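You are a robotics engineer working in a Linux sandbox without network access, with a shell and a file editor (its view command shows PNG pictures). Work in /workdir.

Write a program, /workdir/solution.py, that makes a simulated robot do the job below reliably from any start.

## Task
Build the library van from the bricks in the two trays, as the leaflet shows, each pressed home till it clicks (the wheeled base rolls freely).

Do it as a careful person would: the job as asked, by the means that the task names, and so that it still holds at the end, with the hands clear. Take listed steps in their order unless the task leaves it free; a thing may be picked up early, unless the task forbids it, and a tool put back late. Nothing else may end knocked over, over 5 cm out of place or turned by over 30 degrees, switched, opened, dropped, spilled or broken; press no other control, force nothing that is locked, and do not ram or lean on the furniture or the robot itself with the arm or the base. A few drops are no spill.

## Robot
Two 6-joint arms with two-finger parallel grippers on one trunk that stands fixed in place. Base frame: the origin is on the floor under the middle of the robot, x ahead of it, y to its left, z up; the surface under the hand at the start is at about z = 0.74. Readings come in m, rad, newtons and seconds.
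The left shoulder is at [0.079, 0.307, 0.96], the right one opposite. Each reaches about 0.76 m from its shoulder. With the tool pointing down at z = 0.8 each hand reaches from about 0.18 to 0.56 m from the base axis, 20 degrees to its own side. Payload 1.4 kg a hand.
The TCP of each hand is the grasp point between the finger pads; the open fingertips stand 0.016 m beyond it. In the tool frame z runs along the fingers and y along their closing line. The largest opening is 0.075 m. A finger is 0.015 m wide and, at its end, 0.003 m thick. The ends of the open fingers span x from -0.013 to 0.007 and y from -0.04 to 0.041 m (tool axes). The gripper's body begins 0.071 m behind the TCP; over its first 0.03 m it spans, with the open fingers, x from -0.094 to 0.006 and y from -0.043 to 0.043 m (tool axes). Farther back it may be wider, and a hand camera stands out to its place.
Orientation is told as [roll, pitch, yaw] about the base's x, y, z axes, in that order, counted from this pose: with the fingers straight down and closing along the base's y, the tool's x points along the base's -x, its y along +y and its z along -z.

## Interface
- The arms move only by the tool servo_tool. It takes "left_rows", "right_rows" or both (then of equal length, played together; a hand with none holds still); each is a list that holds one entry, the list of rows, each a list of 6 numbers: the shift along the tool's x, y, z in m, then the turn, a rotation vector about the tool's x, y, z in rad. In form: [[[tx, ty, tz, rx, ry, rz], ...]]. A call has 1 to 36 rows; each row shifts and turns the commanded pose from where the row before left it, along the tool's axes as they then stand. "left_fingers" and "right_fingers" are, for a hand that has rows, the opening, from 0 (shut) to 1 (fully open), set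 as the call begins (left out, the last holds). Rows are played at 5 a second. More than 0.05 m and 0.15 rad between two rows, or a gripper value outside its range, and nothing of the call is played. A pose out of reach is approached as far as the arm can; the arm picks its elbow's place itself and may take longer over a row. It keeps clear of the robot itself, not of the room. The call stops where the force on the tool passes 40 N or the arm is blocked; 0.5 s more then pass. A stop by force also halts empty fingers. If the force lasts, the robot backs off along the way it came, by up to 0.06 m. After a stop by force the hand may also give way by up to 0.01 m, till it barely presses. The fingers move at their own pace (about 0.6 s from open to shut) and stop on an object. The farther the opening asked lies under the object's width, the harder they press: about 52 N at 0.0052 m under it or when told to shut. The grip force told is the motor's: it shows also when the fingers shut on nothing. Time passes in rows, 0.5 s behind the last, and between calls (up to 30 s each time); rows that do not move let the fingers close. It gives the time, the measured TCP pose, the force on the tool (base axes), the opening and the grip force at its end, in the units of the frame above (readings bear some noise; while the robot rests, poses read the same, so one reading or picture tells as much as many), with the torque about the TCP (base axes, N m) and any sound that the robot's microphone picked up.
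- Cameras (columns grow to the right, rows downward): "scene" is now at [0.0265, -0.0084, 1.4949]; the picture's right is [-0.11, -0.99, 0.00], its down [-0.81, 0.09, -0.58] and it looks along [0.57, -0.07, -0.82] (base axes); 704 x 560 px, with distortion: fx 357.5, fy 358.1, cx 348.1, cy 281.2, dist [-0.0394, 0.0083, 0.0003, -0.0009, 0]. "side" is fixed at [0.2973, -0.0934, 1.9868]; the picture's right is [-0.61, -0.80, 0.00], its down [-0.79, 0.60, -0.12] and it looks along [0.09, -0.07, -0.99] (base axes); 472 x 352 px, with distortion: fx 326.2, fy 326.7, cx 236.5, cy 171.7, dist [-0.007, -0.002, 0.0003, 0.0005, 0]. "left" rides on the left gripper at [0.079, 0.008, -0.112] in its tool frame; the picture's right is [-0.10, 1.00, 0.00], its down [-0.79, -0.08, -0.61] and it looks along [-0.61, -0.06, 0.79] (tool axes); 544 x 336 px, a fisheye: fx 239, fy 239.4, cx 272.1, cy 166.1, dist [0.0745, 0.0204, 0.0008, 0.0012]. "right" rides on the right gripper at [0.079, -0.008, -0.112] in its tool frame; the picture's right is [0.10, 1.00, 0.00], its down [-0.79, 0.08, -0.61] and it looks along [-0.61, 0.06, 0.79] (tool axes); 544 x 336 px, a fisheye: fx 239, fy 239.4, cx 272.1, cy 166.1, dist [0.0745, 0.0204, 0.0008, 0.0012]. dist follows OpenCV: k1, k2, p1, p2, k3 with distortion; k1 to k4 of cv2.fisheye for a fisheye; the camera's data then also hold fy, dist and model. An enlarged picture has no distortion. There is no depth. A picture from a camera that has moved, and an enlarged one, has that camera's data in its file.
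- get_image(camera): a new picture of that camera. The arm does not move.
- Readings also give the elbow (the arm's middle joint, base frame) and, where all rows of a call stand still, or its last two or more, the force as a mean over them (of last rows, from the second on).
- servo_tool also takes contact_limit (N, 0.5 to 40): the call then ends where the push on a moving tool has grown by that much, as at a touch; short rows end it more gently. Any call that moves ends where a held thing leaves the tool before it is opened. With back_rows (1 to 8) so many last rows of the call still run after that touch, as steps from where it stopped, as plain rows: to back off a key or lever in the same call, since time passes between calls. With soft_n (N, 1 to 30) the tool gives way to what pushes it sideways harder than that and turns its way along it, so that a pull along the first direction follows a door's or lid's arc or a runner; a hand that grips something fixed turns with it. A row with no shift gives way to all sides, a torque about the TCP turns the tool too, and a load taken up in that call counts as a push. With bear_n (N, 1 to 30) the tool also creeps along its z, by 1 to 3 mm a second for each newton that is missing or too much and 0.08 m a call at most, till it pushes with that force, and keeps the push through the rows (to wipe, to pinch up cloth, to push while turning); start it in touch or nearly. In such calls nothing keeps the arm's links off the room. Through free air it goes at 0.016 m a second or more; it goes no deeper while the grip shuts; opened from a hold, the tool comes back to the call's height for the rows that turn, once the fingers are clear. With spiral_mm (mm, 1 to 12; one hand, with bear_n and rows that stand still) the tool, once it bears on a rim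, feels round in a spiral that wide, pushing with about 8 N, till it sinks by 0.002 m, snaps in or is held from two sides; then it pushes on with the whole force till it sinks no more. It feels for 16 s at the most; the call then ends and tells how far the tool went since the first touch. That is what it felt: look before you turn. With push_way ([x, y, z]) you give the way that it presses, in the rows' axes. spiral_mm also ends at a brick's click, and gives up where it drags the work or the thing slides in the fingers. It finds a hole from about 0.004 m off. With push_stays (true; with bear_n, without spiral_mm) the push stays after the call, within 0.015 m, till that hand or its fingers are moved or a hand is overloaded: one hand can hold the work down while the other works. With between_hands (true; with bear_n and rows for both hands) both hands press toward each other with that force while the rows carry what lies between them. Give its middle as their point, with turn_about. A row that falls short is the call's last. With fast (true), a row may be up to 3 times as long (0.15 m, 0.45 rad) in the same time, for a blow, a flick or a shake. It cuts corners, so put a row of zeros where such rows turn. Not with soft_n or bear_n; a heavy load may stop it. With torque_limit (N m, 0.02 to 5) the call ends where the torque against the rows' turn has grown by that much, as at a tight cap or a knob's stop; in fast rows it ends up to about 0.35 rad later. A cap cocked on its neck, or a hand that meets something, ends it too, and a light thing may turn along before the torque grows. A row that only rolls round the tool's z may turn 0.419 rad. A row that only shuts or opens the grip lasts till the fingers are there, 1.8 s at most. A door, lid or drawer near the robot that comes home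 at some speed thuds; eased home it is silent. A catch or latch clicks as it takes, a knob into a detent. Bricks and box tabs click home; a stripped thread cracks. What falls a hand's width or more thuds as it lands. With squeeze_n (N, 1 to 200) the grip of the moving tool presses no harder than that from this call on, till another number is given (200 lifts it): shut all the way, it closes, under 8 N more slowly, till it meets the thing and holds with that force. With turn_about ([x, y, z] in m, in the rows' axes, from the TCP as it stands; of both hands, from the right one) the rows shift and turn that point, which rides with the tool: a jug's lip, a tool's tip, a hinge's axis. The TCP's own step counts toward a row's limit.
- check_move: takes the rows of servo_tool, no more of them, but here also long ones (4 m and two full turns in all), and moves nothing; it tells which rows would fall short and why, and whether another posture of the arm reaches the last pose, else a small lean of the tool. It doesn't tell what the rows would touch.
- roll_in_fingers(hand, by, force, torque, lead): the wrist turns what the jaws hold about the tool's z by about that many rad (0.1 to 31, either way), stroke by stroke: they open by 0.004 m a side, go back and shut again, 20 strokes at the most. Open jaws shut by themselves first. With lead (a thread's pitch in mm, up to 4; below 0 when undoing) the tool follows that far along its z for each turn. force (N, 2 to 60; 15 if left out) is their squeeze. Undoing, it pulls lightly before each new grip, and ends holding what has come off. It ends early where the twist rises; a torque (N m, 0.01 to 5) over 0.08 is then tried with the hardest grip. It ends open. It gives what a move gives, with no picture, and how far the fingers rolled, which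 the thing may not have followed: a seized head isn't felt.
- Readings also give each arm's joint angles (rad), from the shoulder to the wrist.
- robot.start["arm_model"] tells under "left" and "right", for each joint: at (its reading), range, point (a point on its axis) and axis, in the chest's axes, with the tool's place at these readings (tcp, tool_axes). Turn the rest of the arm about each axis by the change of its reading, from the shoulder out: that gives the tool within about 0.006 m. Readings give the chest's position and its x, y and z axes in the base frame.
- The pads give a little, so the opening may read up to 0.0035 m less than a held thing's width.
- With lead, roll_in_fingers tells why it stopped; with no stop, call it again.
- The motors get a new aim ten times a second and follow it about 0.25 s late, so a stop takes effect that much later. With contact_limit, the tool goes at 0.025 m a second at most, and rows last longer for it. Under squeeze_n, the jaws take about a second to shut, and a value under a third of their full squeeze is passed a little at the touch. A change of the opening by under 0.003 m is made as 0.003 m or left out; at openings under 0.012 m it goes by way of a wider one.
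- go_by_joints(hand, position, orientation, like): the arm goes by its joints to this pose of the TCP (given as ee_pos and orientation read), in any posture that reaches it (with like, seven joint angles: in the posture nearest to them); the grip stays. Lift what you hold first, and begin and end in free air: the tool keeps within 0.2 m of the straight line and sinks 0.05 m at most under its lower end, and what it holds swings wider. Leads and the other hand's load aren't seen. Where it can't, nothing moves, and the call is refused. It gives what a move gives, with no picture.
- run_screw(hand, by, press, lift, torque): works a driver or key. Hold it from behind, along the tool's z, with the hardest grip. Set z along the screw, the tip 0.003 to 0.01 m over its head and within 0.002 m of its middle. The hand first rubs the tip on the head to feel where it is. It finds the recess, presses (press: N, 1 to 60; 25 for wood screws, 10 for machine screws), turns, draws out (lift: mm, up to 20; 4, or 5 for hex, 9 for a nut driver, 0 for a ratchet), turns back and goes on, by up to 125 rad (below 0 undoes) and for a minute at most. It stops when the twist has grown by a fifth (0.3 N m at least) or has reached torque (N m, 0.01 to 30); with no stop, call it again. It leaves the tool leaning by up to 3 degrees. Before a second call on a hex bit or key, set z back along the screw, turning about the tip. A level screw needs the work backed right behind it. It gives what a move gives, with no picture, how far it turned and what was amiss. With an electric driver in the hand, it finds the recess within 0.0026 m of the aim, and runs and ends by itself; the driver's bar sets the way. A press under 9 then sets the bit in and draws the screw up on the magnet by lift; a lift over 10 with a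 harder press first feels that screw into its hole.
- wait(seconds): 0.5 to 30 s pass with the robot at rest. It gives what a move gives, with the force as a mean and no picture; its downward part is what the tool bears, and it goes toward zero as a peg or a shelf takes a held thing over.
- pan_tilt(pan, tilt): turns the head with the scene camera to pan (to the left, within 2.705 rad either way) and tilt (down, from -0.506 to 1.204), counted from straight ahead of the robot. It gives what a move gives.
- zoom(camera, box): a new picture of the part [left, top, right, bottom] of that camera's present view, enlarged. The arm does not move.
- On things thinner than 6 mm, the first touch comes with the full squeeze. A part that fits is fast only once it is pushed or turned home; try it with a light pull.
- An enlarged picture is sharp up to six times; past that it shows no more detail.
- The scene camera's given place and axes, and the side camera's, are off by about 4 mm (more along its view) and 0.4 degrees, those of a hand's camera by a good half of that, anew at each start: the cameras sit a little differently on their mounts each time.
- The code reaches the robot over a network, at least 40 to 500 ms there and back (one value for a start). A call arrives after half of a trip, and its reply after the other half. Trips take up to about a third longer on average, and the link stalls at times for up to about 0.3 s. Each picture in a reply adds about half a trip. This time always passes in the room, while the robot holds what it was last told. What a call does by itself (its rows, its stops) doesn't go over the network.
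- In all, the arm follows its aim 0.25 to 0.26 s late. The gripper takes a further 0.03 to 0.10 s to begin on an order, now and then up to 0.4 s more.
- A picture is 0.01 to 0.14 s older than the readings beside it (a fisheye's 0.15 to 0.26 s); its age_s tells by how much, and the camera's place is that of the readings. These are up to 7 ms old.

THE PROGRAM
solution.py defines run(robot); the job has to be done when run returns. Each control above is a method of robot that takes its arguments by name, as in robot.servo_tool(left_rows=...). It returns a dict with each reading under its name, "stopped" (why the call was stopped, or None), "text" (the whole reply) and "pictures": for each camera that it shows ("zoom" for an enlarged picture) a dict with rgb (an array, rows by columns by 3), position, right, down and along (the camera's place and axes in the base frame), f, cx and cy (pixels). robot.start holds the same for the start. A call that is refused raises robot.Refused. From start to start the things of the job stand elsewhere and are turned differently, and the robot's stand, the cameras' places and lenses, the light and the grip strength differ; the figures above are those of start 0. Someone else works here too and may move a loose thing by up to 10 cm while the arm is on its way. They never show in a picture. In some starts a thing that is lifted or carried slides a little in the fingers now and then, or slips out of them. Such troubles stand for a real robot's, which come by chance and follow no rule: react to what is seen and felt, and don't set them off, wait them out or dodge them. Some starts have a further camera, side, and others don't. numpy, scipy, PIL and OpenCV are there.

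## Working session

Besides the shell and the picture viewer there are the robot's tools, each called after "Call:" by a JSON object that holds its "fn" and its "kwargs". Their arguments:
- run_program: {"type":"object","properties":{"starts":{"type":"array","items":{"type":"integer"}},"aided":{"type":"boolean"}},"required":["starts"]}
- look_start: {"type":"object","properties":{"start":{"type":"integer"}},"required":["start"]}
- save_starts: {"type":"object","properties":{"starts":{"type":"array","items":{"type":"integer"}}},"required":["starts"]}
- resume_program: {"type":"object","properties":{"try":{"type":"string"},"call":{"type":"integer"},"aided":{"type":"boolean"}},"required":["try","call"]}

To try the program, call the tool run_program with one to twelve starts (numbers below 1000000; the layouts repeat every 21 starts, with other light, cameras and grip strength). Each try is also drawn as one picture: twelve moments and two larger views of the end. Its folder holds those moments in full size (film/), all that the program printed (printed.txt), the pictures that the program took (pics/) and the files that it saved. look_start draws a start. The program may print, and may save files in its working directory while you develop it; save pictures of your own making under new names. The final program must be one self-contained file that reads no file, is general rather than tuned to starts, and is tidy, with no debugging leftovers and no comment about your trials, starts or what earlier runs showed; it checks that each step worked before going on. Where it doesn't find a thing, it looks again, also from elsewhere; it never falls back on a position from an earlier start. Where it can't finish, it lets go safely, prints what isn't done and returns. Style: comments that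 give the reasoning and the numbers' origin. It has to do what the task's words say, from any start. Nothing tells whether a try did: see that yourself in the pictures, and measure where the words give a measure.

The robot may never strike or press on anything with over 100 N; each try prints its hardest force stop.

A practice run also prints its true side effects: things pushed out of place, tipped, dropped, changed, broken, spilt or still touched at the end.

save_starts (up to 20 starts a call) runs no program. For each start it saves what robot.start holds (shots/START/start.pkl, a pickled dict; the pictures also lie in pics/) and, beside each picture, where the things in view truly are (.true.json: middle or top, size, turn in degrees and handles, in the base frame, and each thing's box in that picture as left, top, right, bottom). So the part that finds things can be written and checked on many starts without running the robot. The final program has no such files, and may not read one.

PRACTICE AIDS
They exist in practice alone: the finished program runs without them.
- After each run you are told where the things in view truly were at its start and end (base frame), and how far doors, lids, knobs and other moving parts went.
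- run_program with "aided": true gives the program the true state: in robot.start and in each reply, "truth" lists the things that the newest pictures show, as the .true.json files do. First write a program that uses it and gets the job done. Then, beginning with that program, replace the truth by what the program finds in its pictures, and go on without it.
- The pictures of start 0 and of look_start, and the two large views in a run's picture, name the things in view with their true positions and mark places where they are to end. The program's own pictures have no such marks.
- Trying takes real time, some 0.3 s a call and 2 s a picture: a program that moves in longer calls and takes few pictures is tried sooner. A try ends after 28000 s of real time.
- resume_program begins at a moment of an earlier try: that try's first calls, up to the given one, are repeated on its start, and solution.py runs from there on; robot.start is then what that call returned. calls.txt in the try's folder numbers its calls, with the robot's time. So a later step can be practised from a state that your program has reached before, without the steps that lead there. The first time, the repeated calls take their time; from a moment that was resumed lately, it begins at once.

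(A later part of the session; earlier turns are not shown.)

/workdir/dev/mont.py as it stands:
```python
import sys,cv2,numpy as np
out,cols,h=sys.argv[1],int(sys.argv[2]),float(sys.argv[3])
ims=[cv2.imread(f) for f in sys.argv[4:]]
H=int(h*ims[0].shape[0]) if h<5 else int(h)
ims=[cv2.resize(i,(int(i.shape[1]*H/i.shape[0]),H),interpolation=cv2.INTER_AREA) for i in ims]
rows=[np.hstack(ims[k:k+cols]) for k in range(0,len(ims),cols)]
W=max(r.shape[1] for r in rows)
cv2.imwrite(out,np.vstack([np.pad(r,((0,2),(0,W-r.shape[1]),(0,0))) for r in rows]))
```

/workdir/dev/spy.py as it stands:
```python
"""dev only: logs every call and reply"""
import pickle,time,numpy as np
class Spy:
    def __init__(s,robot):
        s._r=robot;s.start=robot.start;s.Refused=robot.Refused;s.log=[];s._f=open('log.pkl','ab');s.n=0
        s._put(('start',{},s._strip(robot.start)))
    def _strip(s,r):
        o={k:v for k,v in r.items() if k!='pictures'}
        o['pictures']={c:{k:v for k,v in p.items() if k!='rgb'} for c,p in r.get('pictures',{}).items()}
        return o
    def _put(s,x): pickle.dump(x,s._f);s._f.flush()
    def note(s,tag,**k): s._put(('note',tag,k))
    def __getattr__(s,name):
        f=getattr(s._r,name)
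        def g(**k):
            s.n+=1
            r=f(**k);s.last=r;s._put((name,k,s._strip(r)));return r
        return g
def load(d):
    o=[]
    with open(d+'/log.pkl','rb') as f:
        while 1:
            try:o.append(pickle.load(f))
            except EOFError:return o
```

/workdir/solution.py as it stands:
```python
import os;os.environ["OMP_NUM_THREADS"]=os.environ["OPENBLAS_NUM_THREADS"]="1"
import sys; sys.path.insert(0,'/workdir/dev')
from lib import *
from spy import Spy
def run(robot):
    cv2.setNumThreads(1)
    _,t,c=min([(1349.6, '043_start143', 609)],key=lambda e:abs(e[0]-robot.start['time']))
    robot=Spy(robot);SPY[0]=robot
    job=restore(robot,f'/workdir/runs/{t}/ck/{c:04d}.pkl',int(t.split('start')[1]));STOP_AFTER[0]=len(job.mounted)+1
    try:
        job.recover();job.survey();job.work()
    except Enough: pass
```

```bash
cd /workdir && cp -r src dev/src_v10 && cat dev/build.py && python dev/build.py && wc -l solution.py && awk 'length>120{print FILENAME": "FNR": "length}' solution.py; grep -n "note(\|checkpoint\|_SLOTS\|open(\|__import__" solution.py; python -m pyflakes solution.py 2>&1 | head; python -c "import solution" && sed -n 1,60p solution.py
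```

```text
import ast,glob,re,sys
s=''.join(open(f).read() for f in sorted(glob.glob('/workdir/src/*.py')))
tree=ast.parse(s);lines=s.split('\n');drop=set()
isnote=lambda n: isinstance(n,ast.Expr) and isinstance(n.value,ast.Call) and getattr(n.value.func,'id','') in('note','checkpoint')
for n in ast.walk(tree):
    if isnote(n) or isinstance(n,ast.If) and not n.orelse and all(map(isnote,n.body)): drop|=set(range(n.lineno-1,n.end_lineno))
s='\n'.join(l for i,l in enumerate(lines) if i not in drop)
def sub(a,b):
    global s
    assert s.count(a)==1,(a,s.count(a)); s=s.replace(a,b)
sub('0, 0, self.van is not None, False','0, 0, False, False')
sub('        room, path = max(ways, key=lambda way: way[0])\n        hand.follow(path, fingers)','        hand.follow(max(ways, key=lambda way: way[0])[1], fingers)')
s=open('/workdir/dev/header.txt').read()+s
s=re.sub(r'\n+(# -{70,}\n# .*\n(?:# [^-].*\n)*# -{70,}\n)',r'\n\n\n\1',s)
s=re.sub(r'\n{4,}','\n\n\n',s)
out=sys.argv[1] if len(sys.argv)>1 else '/workdir/solution.py'
open(out,'w').write(s)
tree=ast.parse(s)
for i,l in enumerate(s.split('\n')):
    if len(l)>120 or l!=l.rstrip(): print('long/trailing',i+1,len(l),l.strip()[:60])
# names that are defined but never used
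used={n.id for n in ast.walk(tree) if isinstance(n,ast.Name) and isinstance(n.ctx,ast.Load)}|{n.attr for n in ast.walk(tree) if isinstance(n,ast.Attribute) and isinstance(n.ctx,ast.Load)}
for n in ast.walk(tree):
    name=n.name if isinstance(n,(ast.FunctionDef,ast.ClassDef)) else n.attr if isinstance(n,ast.Attribute) and isinstance(n.ctx,ast.Store) else n.id if isinstance(n,ast.Name) and isinstance(n.ctx,ast.Store) else (n.asname or n.name) if isinstance(n,ast.alias) else None
    if name and name not in used and not name.startswith('_') and name!='run': print('unused',name,getattr(n,'lineno',0))
for f in ast.walk(tree):
    if isinstance(f,ast.FunctionDef):
        ld={n.id for n in ast.walk(f) if isinstance(n,ast.Name) and isinstance(n.ctx,ast.Load)}
        for n in ast.walk(f):
            nm=n.id if isinstance(n,ast.Name) and isinstance(n.ctx,ast.Store) else n.arg if isinstance(n,ast.arg) else None
            if nm and nm not in ld and nm not in('_','self'): print('unused local',f.name,nm,n.lineno)
print(out,len(s.split('\n')),'lines')
/workdir/solution.py 2806 lines
2805 solution.py
python3.13: No module named pyflakes
"""Build the library van from the bricks in the two trays.

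The scene camera finds the trays, the wheeled base and the parts. One arm, the builder,
gets the base set down where it is steadiest, and the other passes it what it can't reach.

The joints' readings are some millimetres and degrees off, while a part has to be within
0.4 mm of its studs. So edge models of the held part and of the van are fitted to one and
the same close-up of the hand's camera, and the wrist shifts the part till the two agree.
The part is then set down and pressed until its click is heard.

Each step is checked by picture, opening, force or sound. After any trouble the hands are
emptied, the table is surveyed anew, and the work goes on from what is seen.
"""

import collections
import contextlib
import copy
import functools
import itertools
import math
import re

import cv2
import numpy as np
from scipy.spatial import ConvexHull, cKDTree
from scipy.spatial.transform import Rotation

MM = 0.001
DEG = math.pi / 180


# ---------------------------------------------------------------------------
# Poses (4 x 4 matrices)
# ---------------------------------------------------------------------------

def turn(vector):
    """Rotation matrix of a rotation vector."""
    return cv2.Rodrigues(np.asarray(vector, float))[0]


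def turns(axis, angles):
    """Rotation matrices about one unit axis, for any array of angles."""
    cross, angles = np.cross(np.eye(3), axis), np.asarray(angles)[..., None, None]
    return np.eye(3) + np.sin(angles) * cross + (1 - np.cos(angles)) * (cross @ cross)


def turn_vector(matrix):
    return Rotation.from_matrix(matrix).as_rotvec()


def pose(rotation=np.eye(3), position=(0, 0, 0)):
    result = np.zeros(np.shape(rotation)[:-2] + (4, 4))
    result[..., :3, :3], result[..., :3, 3], result[..., 3, 3] = rotation, position, 1
    return result


def shift(x=0.0, y=0.0, z=0.0):
    return pose(position=(x, y, z))
```

Call:
{"fn": "run_program", "kwargs": {"starts": [131,132,133,135,138,139,141,147,150,155,157,166]}}

```text
start 131: the program ran to its end; ended at 2616 s after 1336 calls; force stops 0; side effects: none; picture: runs/052_start131/film.png
truly, at the start (base frame, m): black wheeled base middle [0.598, 0.042, 0.758], turned 13.0 degrees; teal two-by-four brick middle [0.647, -0.069, 0.752], turned 89.0 degrees; teal two-by-four brick middle [0.433, 0.101, 0.752], turned -176.0 degrees; teal two-by-four brick middle [0.354, 0.174, 0.752], turned -143.0 degrees; teal two-by-four sloped brick middle [0.514, -0.344, 0.758], turned 136.0 degrees; red one-by-two brick middle [0.443, 0.153, 0.752], turned 69.0 degrees; yellow one-by-two brick middle [0.549, 0.145, 0.752], turned -168.0 degrees; blue one-by-two brick middle [0.532, 0.246, 0.758], turned 61.0 degrees; green one-by-two brick middle [0.335, -0.108, 0.752], turned 89.0 degrees; purple one-by-two brick middle [0.62, -0.226, 0.758], turned -164.0 degrees; orange one-by-two brick middle [0.326, 0.576, 0.752], turned 109.0 degrees; white one-by-two window frame middle [0.379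, -0.193, 0.767], turned -106.0 degrees; white one-by-two window frame middle [0.399, -0.077, 0.761], turned -111.0 degrees; white one-by-four window frame middle [0.458, 0.001, 0.761], turned -105.0 degrees; white one-by-four window frame middle [0.42, -0.461, 0.761], turned 110.0 degrees; teal two-by-four building plate middle [0.505, 0.412, 0.751], turned -16.0 degrees
truly, at the end (base frame, m): black wheeled base middle [0.414, 0.142, 0.758], turned -117.0 degrees; teal two-by-four brick middle [0.407, 0.128, 0.784], turned 153.0 degrees; teal two-by-four brick middle [0.414, 0.178, 0.784], turned -117.0 degrees; teal two-by-four brick middle [0.443, 0.163, 0.784], turned -117.0 degrees; teal two-by-four sloped brick middle [0.392, 0.099, 0.784], turned -117.0 degrees; red one-by-two brick middle [0.432, 0.178, 0.803], turned 153.0 degrees; yellow one-by-two brick middle [0.425, 0.163, 0.803], turned -27.0 degrees; blue one-by-two brick middle [0.418, 0.149, 0.803], turned -27.0 degrees; green one-by-two brick middle [0.432, 0.178, 0.822], turned 153.0 degrees; purple one-by-two brick middle [0.425, 0.163, 0.822], turned 153.0 degrees; orange one-by-two brick middle [0.418, 0.149, 0.822], turned -27.0 degrees; white one-by-two window frame middle [0.428, 0.117, 0.812], turned 63.0 degrees; white one-by-two window frame middle [0.386, 0.139, 0.812], turned 63.0 degrees; white one-by-four window frame middle [0.44, 0.192, 0.813], turned 153.0 degrees; white one-by-four window frame middle [0.396, 0.106, 0.813], turned -27.0 degrees; teal two-by-four building plate middle [0.443, 0.163, 0.835], turned -117.0 degrees
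Starting the step anew: the teal brick 2x4 lies otherwise than was thought.
Starting the step anew: the teal brick 2x4 lies otherwise than was thought.
Starting the step anew: the teal brick 2x4 has to be taken in another way.
Starting the step anew: the blue brick 1x2 is not where it was.
Starting the step anew: the left arm was stopped: stopped in row 20 (left hand): the held thing left the tool; the commanded pose is now the measured one.

start 132: the program ran to its end; ended at 2707 s after 1458 calls; force stops 1, the hardest at 40 N; side effects: none; picture: runs/052_start132/film.png
truly, at the start (base frame, m): black wheeled base middle [0.55, 0.068, 0.758], turned -93.0 degrees; teal two-by-four brick middle [0.699, 0.037, 0.752], turned -77.0 degrees; teal two-by-four brick middle [0.65, -0.321, 0.758], turned 53.0 degrees; teal two-by-four brick middle [0.581, 0.408, 0.758], turned 135.0 degrees; teal two-by-four sloped brick middle [0.544, -0.072, 0.752], turned 129.0 degrees; red one-by-two brick middle [0.661, 0.405, 0.758], turned 52.0 degrees; yellow one-by-two brick middle [0.355, 0.462, 0.752], turned -49.0 degrees; blue one-by-two brick middle [0.459, 0.34, 0.758], turned -21.0 degrees; green one-by-two brick middle [0.34, 0.017, 0.752], turned 177.0 degrees; purple one-by-two brick middle [0.39, -0.447, 0.752], turned -159.0 degrees; orange one-by-two brick middle [0.528, 0.222, 0.758], turned -163.0 degrees; white one-by-two window frame middle [0.448, -0.085, 0.761], turned -65.0 degrees; white one-by-two window frame middle [0.458, -0.289, 0.767], turned 128.0 degrees; white one-by-four window frame middle [0.358, -0.045, 0.761], turned -116.0 degrees; white one-by-four window frame middle [0.454, -0.004, 0.761], turned -123.0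 degrees; teal two-by-four building plate middle [0.68, 0.314, 0.751], turned -178.0 degrees
truly, at the end (base frame, m): black wheeled base middle [0.411, 0.103, 0.758], turned -126.0 degrees; teal two-by-four brick middle [0.421, 0.116, 0.784], turned 144.0 degrees; teal two-by-four brick middle [0.405, 0.067, 0.784], turned -126.0 degrees; teal two-by-four brick middle [0.38, 0.086, 0.784], turned -126.0 degrees; teal two-by-four sloped brick middle [0.44, 0.141, 0.784], turned 54.0 degrees; red one-by-two brick middle [0.388, 0.07, 0.803], turned -36.0 degrees; yellow one-by-two brick middle [0.397, 0.083, 0.803], turned -36.0 degrees; blue one-by-two brick middle [0.407, 0.096, 0.803], turned -36.0 degrees; green one-by-two brick middle [0.388, 0.07, 0.822], turned 143.0 degrees; purple one-by-two brick middle [0.397, 0.083, 0.822], turned -36.0 degrees; orange one-by-two brick middle [0.407, 0.096, 0.822], turned 144.0 degrees; white one-by-two window frame middle [0.44, 0.102, 0.813], turned 54.0 degrees; white one-by-two window frame middle [0.401, 0.13, 0.813], turned -127.0 degrees; white one-by-four window frame middle [0.435, 0.135, 0.812], turned -36.0 degrees; white one-by-four window frame middle [0.378, 0.057, 0.813], turned -36.0 degrees; teal two-by-four building plate middle [0.405, 0.067, 0.835], turned 54.0 degrees

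start 133: the program ran to its end; ended at 2690 s after 1427 calls; force stops 0; side effects: none; picture: runs/052_start133/film.png
truly, at the start (base frame, m): black wheeled base middle [0.509, -0.059, 0.758], turned -57.0 degrees; teal two-by-four brick middle [0.452, -0.501, 0.758], turned -104.0 degrees; teal two-by-four brick middle [0.485, -0.335, 0.758], turned 157.0 degrees; teal two-by-four brick middle [0.379, 0.197, 0.758], turned 134.0 degrees; teal two-by-four sloped brick middle [0.611, -0.315, 0.758], turned -132.0 degrees; red one-by-two brick middle [0.353, 0.418, 0.752], turned 105.0 degrees; yellow one-by-two brick middle [0.585, 0.076, 0.758], turned -4.0 degrees; blue one-by-two brick middle [0.267, 0.121, 0.752], turned 112.0 degrees; green one-by-two brick middle [0.301, -0.558, 0.752], turned -15.0 degrees; purple one-by-two brick middle [0.36, -0.249, 0.752], turned 156.0 degrees; orange one-by-two brick middle [0.382, 0.082, 0.758], turned 179.0 degrees; white one-by-two window frame middle [0.302, -0.314, 0.761], turned -136.0 degrees; white one-by-two window frame middle [0.287, -0.398, 0.761], turned -117.0 degrees; white one-by-four window frame middle [0.541, -0.336, 0.767], turned 92.0 degrees; white one-by-four window frame middle [0.449, -0.185, 0.761], turned -32.0 degrees; teal two-by-four building plate middle [0.271, 0.377, 0.745], turned 83.0 degrees
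truly, at the end (base frame, m): black wheeled base middle [0.384, -0.214, 0.758], turned -71.0 degrees; teal two-by-four brick middle [0.38, -0.25, 0.784], turned -71.0 degrees; teal two-by-four brick middle [0.41, -0.239, 0.784], turned -71.0 degrees; teal two-by-four brick middle [0.379, -0.199, 0.784], turned 19.0 degrees; teal two-by-four sloped brick middle [0.368, -0.169, 0.784], turned 109.0 degrees; red one-by-two brick middle [0.397, -0.252, 0.803], turned 20.0 degrees; yellow one-by-two brick middle [0.392, -0.237, 0.803], turned 20.0 degrees; blue one-by-two brick middle [0.387, -0.222, 0.803], turned -160.0 degrees; green one-by-two brick middle [0.397, -0.252, 0.822], turned 20.0 degrees; purple one-by-two brick middle [0.392, -0.237, 0.822], turned -160.0 degrees; orange one-by-two brick middle [0.387, -0.222, 0.822], turned 20.0 degrees; white one-by-two window frame middle [0.356, -0.207, 0.813], turned -71.0 degrees; white one-by-two window frame middle [0.401, -0.191, 0.813], turned -71.0 degrees; white one-by-four window frame middle [0.403, -0.267, 0.813], turned 19.0 degrees; white one-by-four window frame middle [0.371, -0.177, 0.813], turned -161.0 degrees; teal two-by-four building plate middle [0.41, -0.239, 0.835], turned -71.0 degrees
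Starting the step anew: the white plate 3x4 has to be taken in another way.

start 135: the program ran to its end; ended at 2617 s after 1153 calls; force stops 0; side effects: none; picture: runs/052_start135/film.png
truly, at the start (base frame, m): black wheeled base middle [0.498, 0.054, 0.758], turned -87.0 degrees; teal two-by-four brick middle [0.521, -0.1, 0.752], turned 19.0 degrees; teal two-by-four brick middle [0.588, -0.358, 0.758], turned -21.0 degrees; teal two-by-four brick middle [0.461, 0.329, 0.758], turned -158.0 degrees; teal two-by-four sloped brick middle [0.276, -0.195, 0.752], turned -47.0 degrees; red one-by-two brick middle [0.352, 0.422, 0.758], turned -174.0 degrees; yellow one-by-two brick middle [0.543, 0.182, 0.752], turned 86.0 degrees; blue one-by-two brick middle [0.518, 0.549, 0.752], turned -90.0 degrees; green one-by-two brick middle [0.609, -0.26, 0.758], turned -57.0 degrees; purple one-by-two brick middle [0.567, -0.245, 0.758], turned -118.0 degrees; orange one-by-two brick middle [0.474, 0.399, 0.758], turned -37.0 degrees; white one-by-two window frame middle [0.306, -0.098, 0.761], turned 108.0 degrees; white one-by-two window frame middle [0.339, 0.053, 0.761], turned 164.0 degrees; white one-by-four window frame middle [0.335, -0.046, 0.761], turned -174.0 degrees; white one-by-four window frame middle [0.39, 0.116, 0.761], turned -67.0 degrees; teal two-by-four building plate middle [0.566, 0.373, 0.751], turned -99.0 degrees
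truly, at the end (base frame, m): black wheeled base middle [0.341, 0.098, 0.758], turned -121.0 degrees; teal two-by-four brick middle [0.338, 0.063, 0.784], turned 59.0 degrees; teal two-by-four brick middle [0.349, 0.112, 0.784], turned -31.0 degrees; teal two-by-four brick middle [0.311, 0.079, 0.784], turned -121.0 degrees; teal two-by-four sloped brick middle [0.365, 0.14, 0.784], turned 59.0 degrees; red one-by-two brick middle [0.32, 0.064, 0.803], turned 149.0 degrees; yellow one-by-two brick middle [0.329, 0.078, 0.803], turned 149.0 degrees; blue one-by-two brick middle [0.337, 0.091, 0.803], turned -31.0 degrees; green one-by-two brick middle [0.32, 0.064, 0.822], turned -31.0 degrees; purple one-by-two brick middle [0.329, 0.078, 0.822], turned 150.0 degrees; orange one-by-two brick middle [0.337, 0.091, 0.822], turned -30.0 degrees; white one-by-two window frame middle [0.37, 0.1, 0.813], turned -121.0 degrees; white one-by-two window frame middle [0.328, 0.124, 0.813], turned 59.0 degrees; white one-by-four window frame middle [0.312, 0.05, 0.813], turned -31.0 degrees; white one-by-four window frame middle [0.361, 0.133, 0.813], turned -31.0 degrees; teal two-by-four building plate middle [0.338, 0.063, 0.835], turned -121.0 degrees
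Starting the step anew: the left arm was stopped: stopped in row 10 (left hand): the held thing left the tool; the commanded pose is now the measured one.

start 138: the program ran to its end; ended at 2821 s after 1356 calls; force stops 0; side effects: none; picture: runs/052_start138/film.png
truly, at the start (base frame, m): black wheeled base middle [0.615, -0.06, 0.758], turned -74.0 degrees; teal two-by-four brick middle [0.47, -0.367, 0.758], turned -84.0 degrees; teal two-by-four brick middle [0.413, -0.126, 0.752], turned -147.0 degrees; teal two-by-four brick middle [0.334, 0.051, 0.752], turned -50.0 degrees; teal two-by-four sloped brick middle [0.37, -0.043, 0.752], turned -32.0 degrees; red one-by-two brick middle [0.456, 0.003, 0.752], turned -114.0 degrees; yellow one-by-two brick middle [0.421, 0.109, 0.758], turned 98.0 degrees; blue one-by-two brick middle [0.656, 0.096, 0.758], turned 176.0 degrees; green one-by-two brick middle [0.338, -0.338, 0.752], turned -48.0 degrees; purple one-by-two brick middle [0.628, -0.404, 0.758], turned -70.0 degrees; orange one-by-two brick middle [0.441, 0.412, 0.752], turned -121.0 degrees; white one-by-two window frame middle [0.336, -0.463, 0.761], turned 103.0 degrees; white one-by-two window frame middle [0.448, -0.464, 0.767], turned 150.0 degrees; white one-by-four window frame middle [0.475, -0.185, 0.761], turned -89.0 degrees; white one-by-four window frame middle [0.596, -0.305, 0.767], turned -119.0 degrees; teal two-by-four building plate middle [0.627, 0.223, 0.751], turned -94.0 degrees
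truly, at the end (base frame, m): black wheeled base middle [0.407, -0.144, 0.758], turned -63.0 degrees; teal two-by-four brick middle [0.436, -0.165, 0.784], turned -63.0 degrees; teal two-by-four brick middle [0.407, -0.18, 0.784], turned -63.0 degrees; teal two-by-four brick middle [0.399, -0.13, 0.784], turned 27.0 degrees; teal two-by-four sloped brick middle [0.385, -0.101, 0.784], turned 117.0 degrees; red one-by-two brick middle [0.425, -0.18, 0.803], turned 27.0 degrees; yellow one-by-two brick middle [0.418, -0.165, 0.803], turned 28.0 degrees; blue one-by-two brick middle [0.41, -0.151, 0.803], turned -153.0 degrees; green one-by-two brick middle [0.425, -0.18, 0.822], turned 28.0 degrees; purple one-by-two brick middle [0.418, -0.165, 0.822], turned 28.0 degrees; orange one-by-two brick middle [0.41, -0.151, 0.822], turned 28.0 degrees; white one-by-two window frame middle [0.378, -0.141, 0.813], turned -63.0 degrees; white one-by-two window frame middle [0.421, -0.119, 0.812], turned -63.0 degrees; white one-by-four window frame middle [0.388, -0.108, 0.812], turned -153.0 degrees; white one-by-four window frame middle [0.432, -0.194, 0.812], turned -153.0 degrees; teal two-by-four building plate middle [0.436, -0.165, 0.835], turned 117.0 degrees

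start 139: the program ran to its end; ended at 2224 s after 1282 calls; force stops 0; side effects: none; picture: runs/052_start139/film.png
truly, at the start (base frame, m): black wheeled base middle [0.485, -0.04, 0.758], turned 132.0 degrees; teal two-by-four brick middle [0.359, -0.564, 0.752], turned -157.0 degrees; teal two-by-four brick middle [0.369, -0.426, 0.758], turned -104.0 degrees; teal two-by-four brick middle [0.337, -0.059, 0.752], turned 37.0 degrees; teal two-by-four sloped brick middle [0.482, -0.176, 0.752], turned 46.0 degrees; red one-by-two brick middle [0.501, 0.189, 0.758], turned 96.0 degrees; yellow one-by-two brick middle [0.41, 0.24, 0.758], turned -33.0 degrees; blue one-by-two brick middle [0.372, 0.033, 0.752], turned -56.0 degrees; green one-by-two brick middle [0.556, -0.303, 0.758], turned -35.0 degrees; purple one-by-two brick middle [0.429, -0.477, 0.758], turned -8.0 degrees; orange one-by-two brick middle [0.292, 0.072, 0.752], turned 13.0 degrees; white one-by-two window frame middle [0.289, 0.034, 0.761], turned 2.0 degrees; white one-by-two window frame middle [0.438, -0.325, 0.767], turned 25.0 degrees; white one-by-four window frame middle [0.514, -0.363, 0.767], turned 27.0 degrees; white one-by-four window frame middle [0.365, -0.135, 0.761], turned -134.0 degrees; teal two-by-four building plate middle [0.377, 0.426, 0.745], turned 77.0 degrees
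truly, at the end (base frame, m): black wheeled base middle [0.328, -0.082, 0.758], turned -54.0 degrees; teal two-by-four brick middle [0.322, -0.046, 0.784], turned -54.0 degrees; teal two-by-four brick middle [0.337, -0.095, 0.784], turned -144.0 degrees; teal two-by-four brick middle [0.296, -0.065, 0.784], turned 126.0 degrees; teal two-by-four sloped brick middle [0.356, -0.121, 0.784], turned -54.0 degrees; red one-by-two brick middle [0.305, -0.049, 0.803], turned -144.0 degrees; yellow one-by-two brick middle [0.314, -0.062, 0.803], turned 36.0 degrees; blue one-by-two brick middle [0.323, -0.075, 0.803], turned -144.0 degrees; green one-by-two brick middle [0.305, -0.049, 0.822], turned 36.0 degrees; purple one-by-two brick middle [0.314, -0.062, 0.822], turned -145.0 degrees; orange one-by-two brick middle [0.323, -0.075, 0.822], turned -144.0 degrees; white one-by-two window frame middle [0.357, -0.081, 0.812], turned -54.0 degrees; white one-by-two window frame middle [0.318, -0.109, 0.813], turned -54.0 degrees; white one-by-four window frame middle [0.295, -0.036, 0.813], turned 36.0 degrees; white one-by-four window frame middle [0.352, -0.114, 0.813], turned -144.0 degrees; teal two-by-four building plate middle [0.296, -0.065, 0.835], turned 126.0 degrees

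start 141: the program ran to its end; ended at 2305 s after 1220 calls; force stops 0; side effects: none; picture: runs/052_start141/film.png
truly, at the start (base frame, m): black wheeled base middle [0.501, -0.014, 0.758], turned 97.0 degrees; teal two-by-four brick middle [0.554, -0.399, 0.758], turned -80.0 degrees; teal two-by-four brick middle [0.458, -0.516, 0.752], turned -46.0 degrees; teal two-by-four brick middle [0.385, -0.017, 0.752], turned 161.0 degrees; teal two-by-four sloped brick middle [0.29, 0.009, 0.752], turned 41.0 degrees; red one-by-two brick middle [0.413, 0.537, 0.752], turned 32.0 degrees; yellow one-by-two brick middle [0.539, 0.334, 0.758], turned -73.0 degrees; blue one-by-two brick middle [0.429, 0.236, 0.758], turned 133.0 degrees; green one-by-two brick middle [0.346, -0.084, 0.752], turned 67.0 degrees; purple one-by-two brick middle [0.556, -0.303, 0.758], turned -98.0 degrees; orange one-by-two brick middle [0.29, 0.181, 0.752], turned -5.0 degrees; white one-by-two window frame middle [0.442, -0.263, 0.767], turned -164.0 degrees; white one-by-two window frame middle [0.41, -0.091, 0.761], turned -106.0 degrees; white one-by-four window frame middle [0.406, -0.406, 0.767], turned -42.0 degrees; white one-by-four window frame middle [0.481, -0.376, 0.767], turned 98.0 degrees; teal two-by-four building plate middle [0.571, 0.468, 0.745], turned -8.0 degrees
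truly, at the end (base frame, m): black wheeled base middle [0.354, 0.096, 0.758], turned 53.0 degrees; teal two-by-four brick middle [0.364, 0.109, 0.784], turned 143.0 degrees; teal two-by-four brick middle [0.348, 0.061, 0.784], turned 53.0 degrees; teal two-by-four brick middle [0.322, 0.08, 0.784], turned 53.0 degrees; teal two-by-four sloped brick middle [0.383, 0.134, 0.784], turned 53.0 degrees; red one-by-two brick middle [0.33, 0.064, 0.803], turned 143.0 degrees; yellow one-by-two brick middle [0.34, 0.077, 0.803], turned -37.0 degrees; blue one-by-two brick middle [0.349, 0.089, 0.803], turned 143.0 degrees; green one-by-two brick middle [0.33, 0.064, 0.822], turned 142.0 degrees; purple one-by-two brick middle [0.34, 0.077, 0.822], turned 143.0 degrees; orange one-by-two brick middle [0.349, 0.089, 0.822], turned 143.0 degrees; white one-by-two window frame middle [0.345, 0.123, 0.813], turned 53.0 degrees; white one-by-two window frame middle [0.383, 0.094, 0.813], turned 53.0 degrees; white one-by-four window frame middle [0.378, 0.128, 0.812], turned 143.0 degrees; white one-by-four window frame middle [0.32, 0.051, 0.813], turned -37.0 degrees; teal two-by-four building plate middle [0.348, 0.061, 0.835], turned -127.0 degrees
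Starting the step anew: the teal plate 2x4 has to be taken in another way.
Starting the step anew: the left hand does not get to the teal plate 2x4.

start 147: the program ran to its end; ended at 2707 s after 1426 calls; force stops 0; side effects: none; picture: runs/052_start147/film.png
truly, at the start (base frame, m): black wheeled base middle [0.611, -0.098, 0.758], turned 94.0 degrees; teal two-by-four brick middle [0.582, -0.46, 0.758], turned 59.0 degrees; teal two-by-four brick middle [0.58, -0.373, 0.758], turned -9.0 degrees; teal two-by-four brick middle [0.625, 0.245, 0.758], turned -83.0 degrees; teal two-by-four sloped brick middle [0.401, -0.141, 0.752], turned 25.0 degrees; red one-by-two brick middle [0.523, 0.302, 0.758], turned -158.0 degrees; yellow one-by-two brick middle [0.516, 0.121, 0.758], turned 61.0 degrees; blue one-by-two brick middle [0.63, 0.037, 0.752], turned -172.0 degrees; green one-by-two brick middle [0.489, -0.436, 0.758], turned 102.0 degrees; purple one-by-two brick middle [0.352, -0.217, 0.752], turned -141.0 degrees; orange one-by-two brick middle [0.387, 0.195, 0.758], turned -40.0 degrees; white one-by-two window frame middle [0.425, 0.003, 0.761], turned 48.0 degrees; white one-by-two window frame middle [0.364, -0.58, 0.761], turned 34.0 degrees; white one-by-four window frame middle [0.526, -0.212, 0.761], turned 90.0 degrees; white one-by-four window frame middle [0.33, -0.471, 0.761], turned -45.0 degrees; teal two-by-four building plate middle [0.393, 0.423, 0.745], turned 144.0 degrees
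truly, at the end (base frame, m): black wheeled base middle [0.381, -0.161, 0.758], turned 110.0 degrees; teal two-by-four brick middle [0.407, -0.185, 0.784], turned 110.0 degrees; teal two-by-four brick middle [0.378, -0.197, 0.784], turned 110.0 degrees; teal two-by-four brick middle [0.376, -0.146, 0.784], turned -160.0 degrees; teal two-by-four sloped brick middle [0.365, -0.116, 0.784], turned 110.0 degrees; red one-by-two brick middle [0.395, -0.199, 0.803], turned 20.0 degrees; yellow one-by-two brick middle [0.39, -0.183, 0.803], turned -160.0 degrees; blue one-by-two brick middle [0.384, -0.168, 0.803], turned -160.0 degrees; green one-by-two brick middle [0.395, -0.199, 0.822], turned -159.0 degrees; purple one-by-two brick middle [0.39, -0.184, 0.822], turned 20.0 degrees; orange one-by-two brick middle [0.384, -0.168, 0.822], turned 21.0 degrees; white one-by-two window frame middle [0.398, -0.138, 0.813], turned -70.0 degrees; white one-by-two window frame middle [0.353, -0.154, 0.813], turned 110.0 degrees; white one-by-four window frame middle [0.401, -0.214, 0.813], turned -160.0 degrees; white one-by-four window frame middle [0.368, -0.123, 0.813], turned 20.0 degrees; teal two-by-four building plate middle [0.408, -0.185, 0.835], turned 110.0 degrees
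Starting the step anew: the teal brick 2x4 is not where it was.

start 150: the program ran to its end; ended at 2635 s after 1333 calls; force stops 0; side effects: none; picture: runs/052_start150/film.png
truly, at the start (base frame, m): black wheeled base middle [0.51, 0.001, 0.758], turned -91.0 degrees; teal two-by-four brick middle [0.285, -0.397, 0.752], turned -103.0 degrees; teal two-by-four brick middle [0.576, -0.271, 0.758], turned 135.0 degrees; teal two-by-four brick middle [0.382, -0.026, 0.752], turned 30.0 degrees; teal two-by-four sloped brick middle [0.495, -0.118, 0.752], turned 162.0 degrees; red one-by-two brick middle [0.573, 0.391, 0.758], turned -9.0 degrees; yellow one-by-two brick middle [0.51, 0.373, 0.758], turned -24.0 degrees; blue one-by-two brick middle [0.617, 0.083, 0.752], turned 75.0 degrees; green one-by-two brick middle [0.387, 0.041, 0.752], turned 15.0 degrees; purple one-by-two brick middle [0.575, -0.423, 0.758], turned -24.0 degrees; orange one-by-two brick middle [0.341, 0.36, 0.758], turned -35.0 degrees; white one-by-two window frame middle [0.313, -0.005, 0.761], turned 120.0 degrees; white one-by-two window frame middle [0.28, -0.173, 0.761], turned -123.0 degrees; white one-by-four window frame middle [0.609, -0.068, 0.761], turned -17.0 degrees; white one-by-four window frame middle [0.468, -0.313, 0.767], turned -58.0 degrees; teal two-by-four building plate middle [0.544, 0.492, 0.745], turned -149.0 degrees
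truly, at the end (base frame, m): black wheeled base middle [0.368, -0.131, 0.758], turned -60.0 degrees; teal two-by-four brick middle [0.397, -0.151, 0.784], turned -60.0 degrees; teal two-by-four brick middle [0.36, -0.117, 0.784], turned 30.0 degrees; teal two-by-four brick middle [0.37, -0.167, 0.784], turned 120.0 degrees; teal two-by-four sloped brick middle [0.344, -0.089, 0.784], turned 120.0 degrees; red one-by-two brick middle [0.387, -0.166, 0.803], turned -150.0 degrees; yellow one-by-two brick middle [0.38, -0.152, 0.803], turned 30.0 degrees; blue one-by-two brick middle [0.372, -0.138, 0.803], turned -150.0 degrees; green one-by-two brick middle [0.387, -0.166, 0.822], turned -150.0 degrees; purple one-by-two brick middle [0.38, -0.152, 0.822], turned -150.0 degrees; orange one-by-two brick middle [0.372, -0.138, 0.822], turned -150.0 degrees; white one-by-two window frame middle [0.339, -0.129, 0.813], turned -60.0 degrees; white one-by-two window frame middle [0.381, -0.105, 0.812], turned 120.0 degrees; white one-by-four window frame middle [0.395, -0.18, 0.812], turned 30.0 degrees; white one-by-four window frame middle [0.348, -0.096, 0.813], turned 30.0 degrees; teal two-by-four building plate middle [0.397, -0.151, 0.835], turned -60.0 degrees
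Starting the step anew: the teal brick 2x4 is not where it was.
Starting the step anew: the left hand does not get to the teal plate 2x4.

start 155: the program ran to its end; ended at 3052 s after 1398 calls; force stops 1, the hardest at 40 N; side effects: none; picture: runs/052_start155/film.png
truly, at the start (base frame, m): black wheeled base middle [0.58, 0.006, 0.758], turned 165.0 degrees; teal two-by-four brick middle [0.553, -0.528, 0.752], turned -28.0 degrees; teal two-by-four brick middle [0.646, -0.339, 0.758], turned -79.0 degrees; teal two-by-four brick middle [0.609, 0.338, 0.758], turned -76.0 degrees; teal two-by-four sloped brick middle [0.43, 0.005, 0.752], turned -179.0 degrees; red one-by-two brick middle [0.68, 0.4, 0.758], turned -156.0 degrees; yellow one-by-two brick middle [0.575, 0.253, 0.758], turned -77.0 degrees; blue one-by-two brick middle [0.374, 0.374, 0.752], turned 158.0 degrees; green one-by-two brick middle [0.432, -0.215, 0.758], turned 148.0 degrees; purple one-by-two brick middle [0.431, -0.354, 0.758], turned 78.0 degrees; orange one-by-two brick middle [0.56, 0.407, 0.758], turned 169.0 degrees; white one-by-two window frame middle [0.531, -0.088, 0.761], turned 141.0 degrees; white one-by-two window frame middle [0.361, -0.37, 0.761], turned 89.0 degrees; white one-by-four window frame middle [0.576, -0.32, 0.767], turned -174.0 degrees; white one-by-four window frame middle [0.701, 0.011, 0.761], turned -57.0 degrees; teal two-by-four building plate middle [0.595, 0.133, 0.745], turned -115.0 degrees
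truly, at the end (base frame, m): black wheeled base middle [0.477, 0.273, 0.764], turned 87.0 degrees; teal two-by-four brick middle [0.46, 0.242, 0.79], turned 87.0 degrees; teal two-by-four brick middle [0.478, 0.289, 0.79], turned 177.0 degrees; teal two-by-four brick middle [0.492, 0.241, 0.79], turned 87.0 degrees; teal two-by-four sloped brick middle [0.479, 0.321, 0.79], turned 87.0 degrees; red one-by-two brick middle [0.475, 0.233, 0.809], turned 177.0 degrees; yellow one-by-two brick middle [0.476, 0.249, 0.809], turned -2.0 degrees; blue one-by-two brick middle [0.477, 0.265, 0.809], turned 178.0 degrees; green one-by-two brick middle [0.475, 0.233, 0.828], turned 177.0 degrees; purple one-by-two brick middle [0.476, 0.249, 0.828], turned 178.0 degrees; orange one-by-two brick middle [0.477, 0.265, 0.828], turned -2.0 degrees; white one-by-two window frame middle [0.502, 0.288, 0.818], turned -93.0 degrees; white one-by-two window frame middle [0.454, 0.29, 0.819], turned -93.0 degrees; white one-by-four window frame middle [0.479, 0.313, 0.818], turned -3.0 degrees; white one-by-four window frame middle [0.474, 0.217, 0.818], turned -3.0 degrees; teal two-by-four building plate middle [0.492, 0.24, 0.841], turned 87.0 degrees
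Starting the step anew: the white window 1x4 is not where it was.

start 157: the program ran to its end; ended at 2281 s after 1298 calls; force stops 0; side effects: none; picture: runs/052_start157/film.png
truly, at the start (base frame, m): black wheeled base middle [0.525, 0.053, 0.758], turned 10.0 degrees; teal two-by-four brick middle [0.582, -0.355, 0.758], turned -175.0 degrees; teal two-by-four brick middle [0.5, -0.435, 0.752], turned -113.0 degrees; teal two-by-four brick middle [0.367, -0.011, 0.752], turned 83.0 degrees; teal two-by-four sloped brick middle [0.655, 0.004, 0.752], turned 10.0 degrees; red one-by-two brick middle [0.37, 0.539, 0.752], turned 9.0 degrees; yellow one-by-two brick middle [0.542, 0.278, 0.758], turned 175.0 degrees; blue one-by-two brick middle [0.631, 0.441, 0.758], turned 74.0 degrees; green one-by-two brick middle [0.391, -0.465, 0.752], turned -125.0 degrees; purple one-by-two brick middle [0.654, -0.066, 0.752], turned 169.0 degrees; orange one-by-two brick middle [0.324, 0.469, 0.752], turned -77.0 degrees; white one-by-two window frame middle [0.548, -0.312, 0.767], turned 179.0 degrees; white one-by-two window frame middle [0.449, -0.236, 0.767], turned -2.0 degrees; white one-by-four window frame middle [0.453, -0.188, 0.767], turned -9.0 degrees; white one-by-four window frame middle [0.507, -0.051, 0.761], turned 175.0 degrees; teal two-by-four building plate middle [0.464, 0.573, 0.745], turned 29.0 degrees
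truly, at the end (base frame, m): black wheeled base middle [0.404, 0.131, 0.758], turned -119.0 degrees; teal two-by-four brick middle [0.396, 0.117, 0.784], turned 151.0 degrees; teal two-by-four brick middle [0.433, 0.151, 0.784], turned 61.0 degrees; teal two-by-four brick middle [0.405, 0.167, 0.784], turned 61.0 degrees; teal two-by-four sloped brick middle [0.381, 0.089, 0.784], turned -119.0 degrees; red one-by-two brick middle [0.423, 0.166, 0.803], turned -29.0 degrees; yellow one-by-two brick middle [0.415, 0.152, 0.803], turned 151.0 degrees; blue one-by-two brick middle [0.408, 0.138, 0.803], turned -29.0 degrees; green one-by-two brick middle [0.423, 0.166, 0.822], turned 151.0 degrees; purple one-by-two brick middle [0.415, 0.152, 0.822], turned 151.0 degrees; orange one-by-two brick middle [0.408, 0.138, 0.822], turned 151.0 degrees; white one-by-two window frame middle [0.417, 0.105, 0.813], turned 61.0 degrees; white one-by-two window frame middle [0.375, 0.128, 0.813], turned 61.0 degrees; white one-by-four window frame middle [0.385, 0.096, 0.813], turned 151.0 degrees; white one-by-four window frame middle [0.431, 0.18, 0.813], turned 151.0 degrees; teal two-by-four building plate middle [0.433, 0.151, 0.835], turned 61.0 degrees

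start 166: the program ran to its end; ended at 2360 s after 1287 calls; force stops 0; side effects: none; picture: runs/052_start166/film.png
truly, at the start (base frame, m): black wheeled base middle [0.55, -0.121, 0.758], turned -151.0 degrees; teal two-by-four brick middle [0.445, -0.599, 0.752], turned -154.0 degrees; teal two-by-four brick middle [0.363, -0.159, 0.752], turned -97.0 degrees; teal two-by-four brick middle [0.643, 0.401, 0.752], turned 25.0 degrees; teal two-by-four sloped brick middle [0.496, -0.387, 0.758], turned -163.0 degrees; red one-by-two brick middle [0.28, -0.001, 0.752], turned 160.0 degrees; yellow one-by-two brick middle [0.431, 0.157, 0.758], turned -107.0 degrees; blue one-by-two brick middle [0.574, 0.287, 0.758], turned 58.0 degrees; green one-by-two brick middle [0.571, -0.401, 0.758], turned -67.0 degrees; purple one-by-two brick middle [0.572, -0.334, 0.758], turned -126.0 degrees; orange one-by-two brick middle [0.433, 0.088, 0.758], turned -8.0 degrees; white one-by-two window frame middle [0.334, -0.523, 0.767], turned 171.0 degrees; white one-by-two window frame middle [0.407, -0.414, 0.767], turned 136.0 degrees; white one-by-four window frame middle [0.454, -0.23, 0.761], turned 24.0 degrees; white one-by-four window frame middle [0.294, -0.203, 0.761], turned 56.0 degrees; teal two-by-four building plate middle [0.556, 0.184, 0.751], turned 122.0 degrees
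truly, at the end (base frame, m): black wheeled base middle [0.396, -0.166, 0.758], turned 112.0 degrees; teal two-by-four brick middle [0.399, -0.13, 0.784], turned 112.0 degrees; teal two-by-four brick middle [0.369, -0.143, 0.784], turned 112.0 degrees; teal two-by-four brick middle [0.402, -0.181, 0.784], turned -158.0 degrees; teal two-by-four sloped brick middle [0.415, -0.21, 0.784], turned -68.0 degrees; red one-by-two brick middle [0.381, -0.129, 0.803], turned -157.0 degrees; yellow one-by-two brick middle [0.387, -0.144, 0.803], turned 23.0 degrees; blue one-by-two brick middle [0.393, -0.159, 0.803], turned -157.0 degrees; green one-by-two brick middle [0.381, -0.129, 0.822], turned 23.0 degrees; purple one-by-two brick middle [0.387, -0.144, 0.822], turned -158.0 degrees; orange one-by-two brick middle [0.393, -0.159, 0.822], turned 23.0 degrees; white one-by-two window frame middle [0.425, -0.172, 0.812], turned 113.0 degrees; white one-by-two window frame middle [0.38, -0.19, 0.813], turned 112.0 degrees; white one-by-four window frame middle [0.412, -0.203, 0.812], turned 23.0 degrees; white one-by-four window frame middle [0.375, -0.114, 0.813], turned 23.0 degrees; teal two-by-four building plate middle [0.399, -0.13, 0.835], turned -68.0 degrees
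Starting the step anew: the orange brick 1x2 is not where it was.
```

```bash
cd /workdir && ls && wc -l solution.py && cat dev/ends.sh && bash dev/ends.sh 052 && ls runs | tail -15
```

```text
dev
pics
runs
shots
solution.py
src
start0
2805 solution.py
#!/bin/bash
# usage: ends.sh <batch prefix>  -> /tmp/m.png with the last close-up of each run
files=""; for d in runs/$1_*; do files="$files $d/pics/$(ls $d/pics | grep png | sort -n | tail -1)"; done; echo $files | tr ' ' '\n'; python dev/mont.py /tmp/m.png 4 0.85 $files
runs/052_start131/pics/1402_zoom.png
runs/052_start132/pics/1528_zoom.png
runs/052_start133/pics/1497_zoom.png
runs/052_start135/pics/1222_zoom.png
runs/052_start138/pics/1421_zoom.png
runs/052_start139/pics/1343_zoom.png
runs/052_start141/pics/1285_zoom.png
runs/052_start147/pics/1488_zoom.png
runs/052_start150/pics/1394_zoom.png
runs/052_start155/pics/1469_zoom.png
runs/052_start157/pics/1365_zoom.png
runs/052_start166/pics/1354_zoom.png
049_start143
050_start143
051_start143
052_start131
052_start132
052_start133
052_start135
052_start138
052_start139
052_start141
052_start147
052_start150
052_start155
052_start157
052_start166
```

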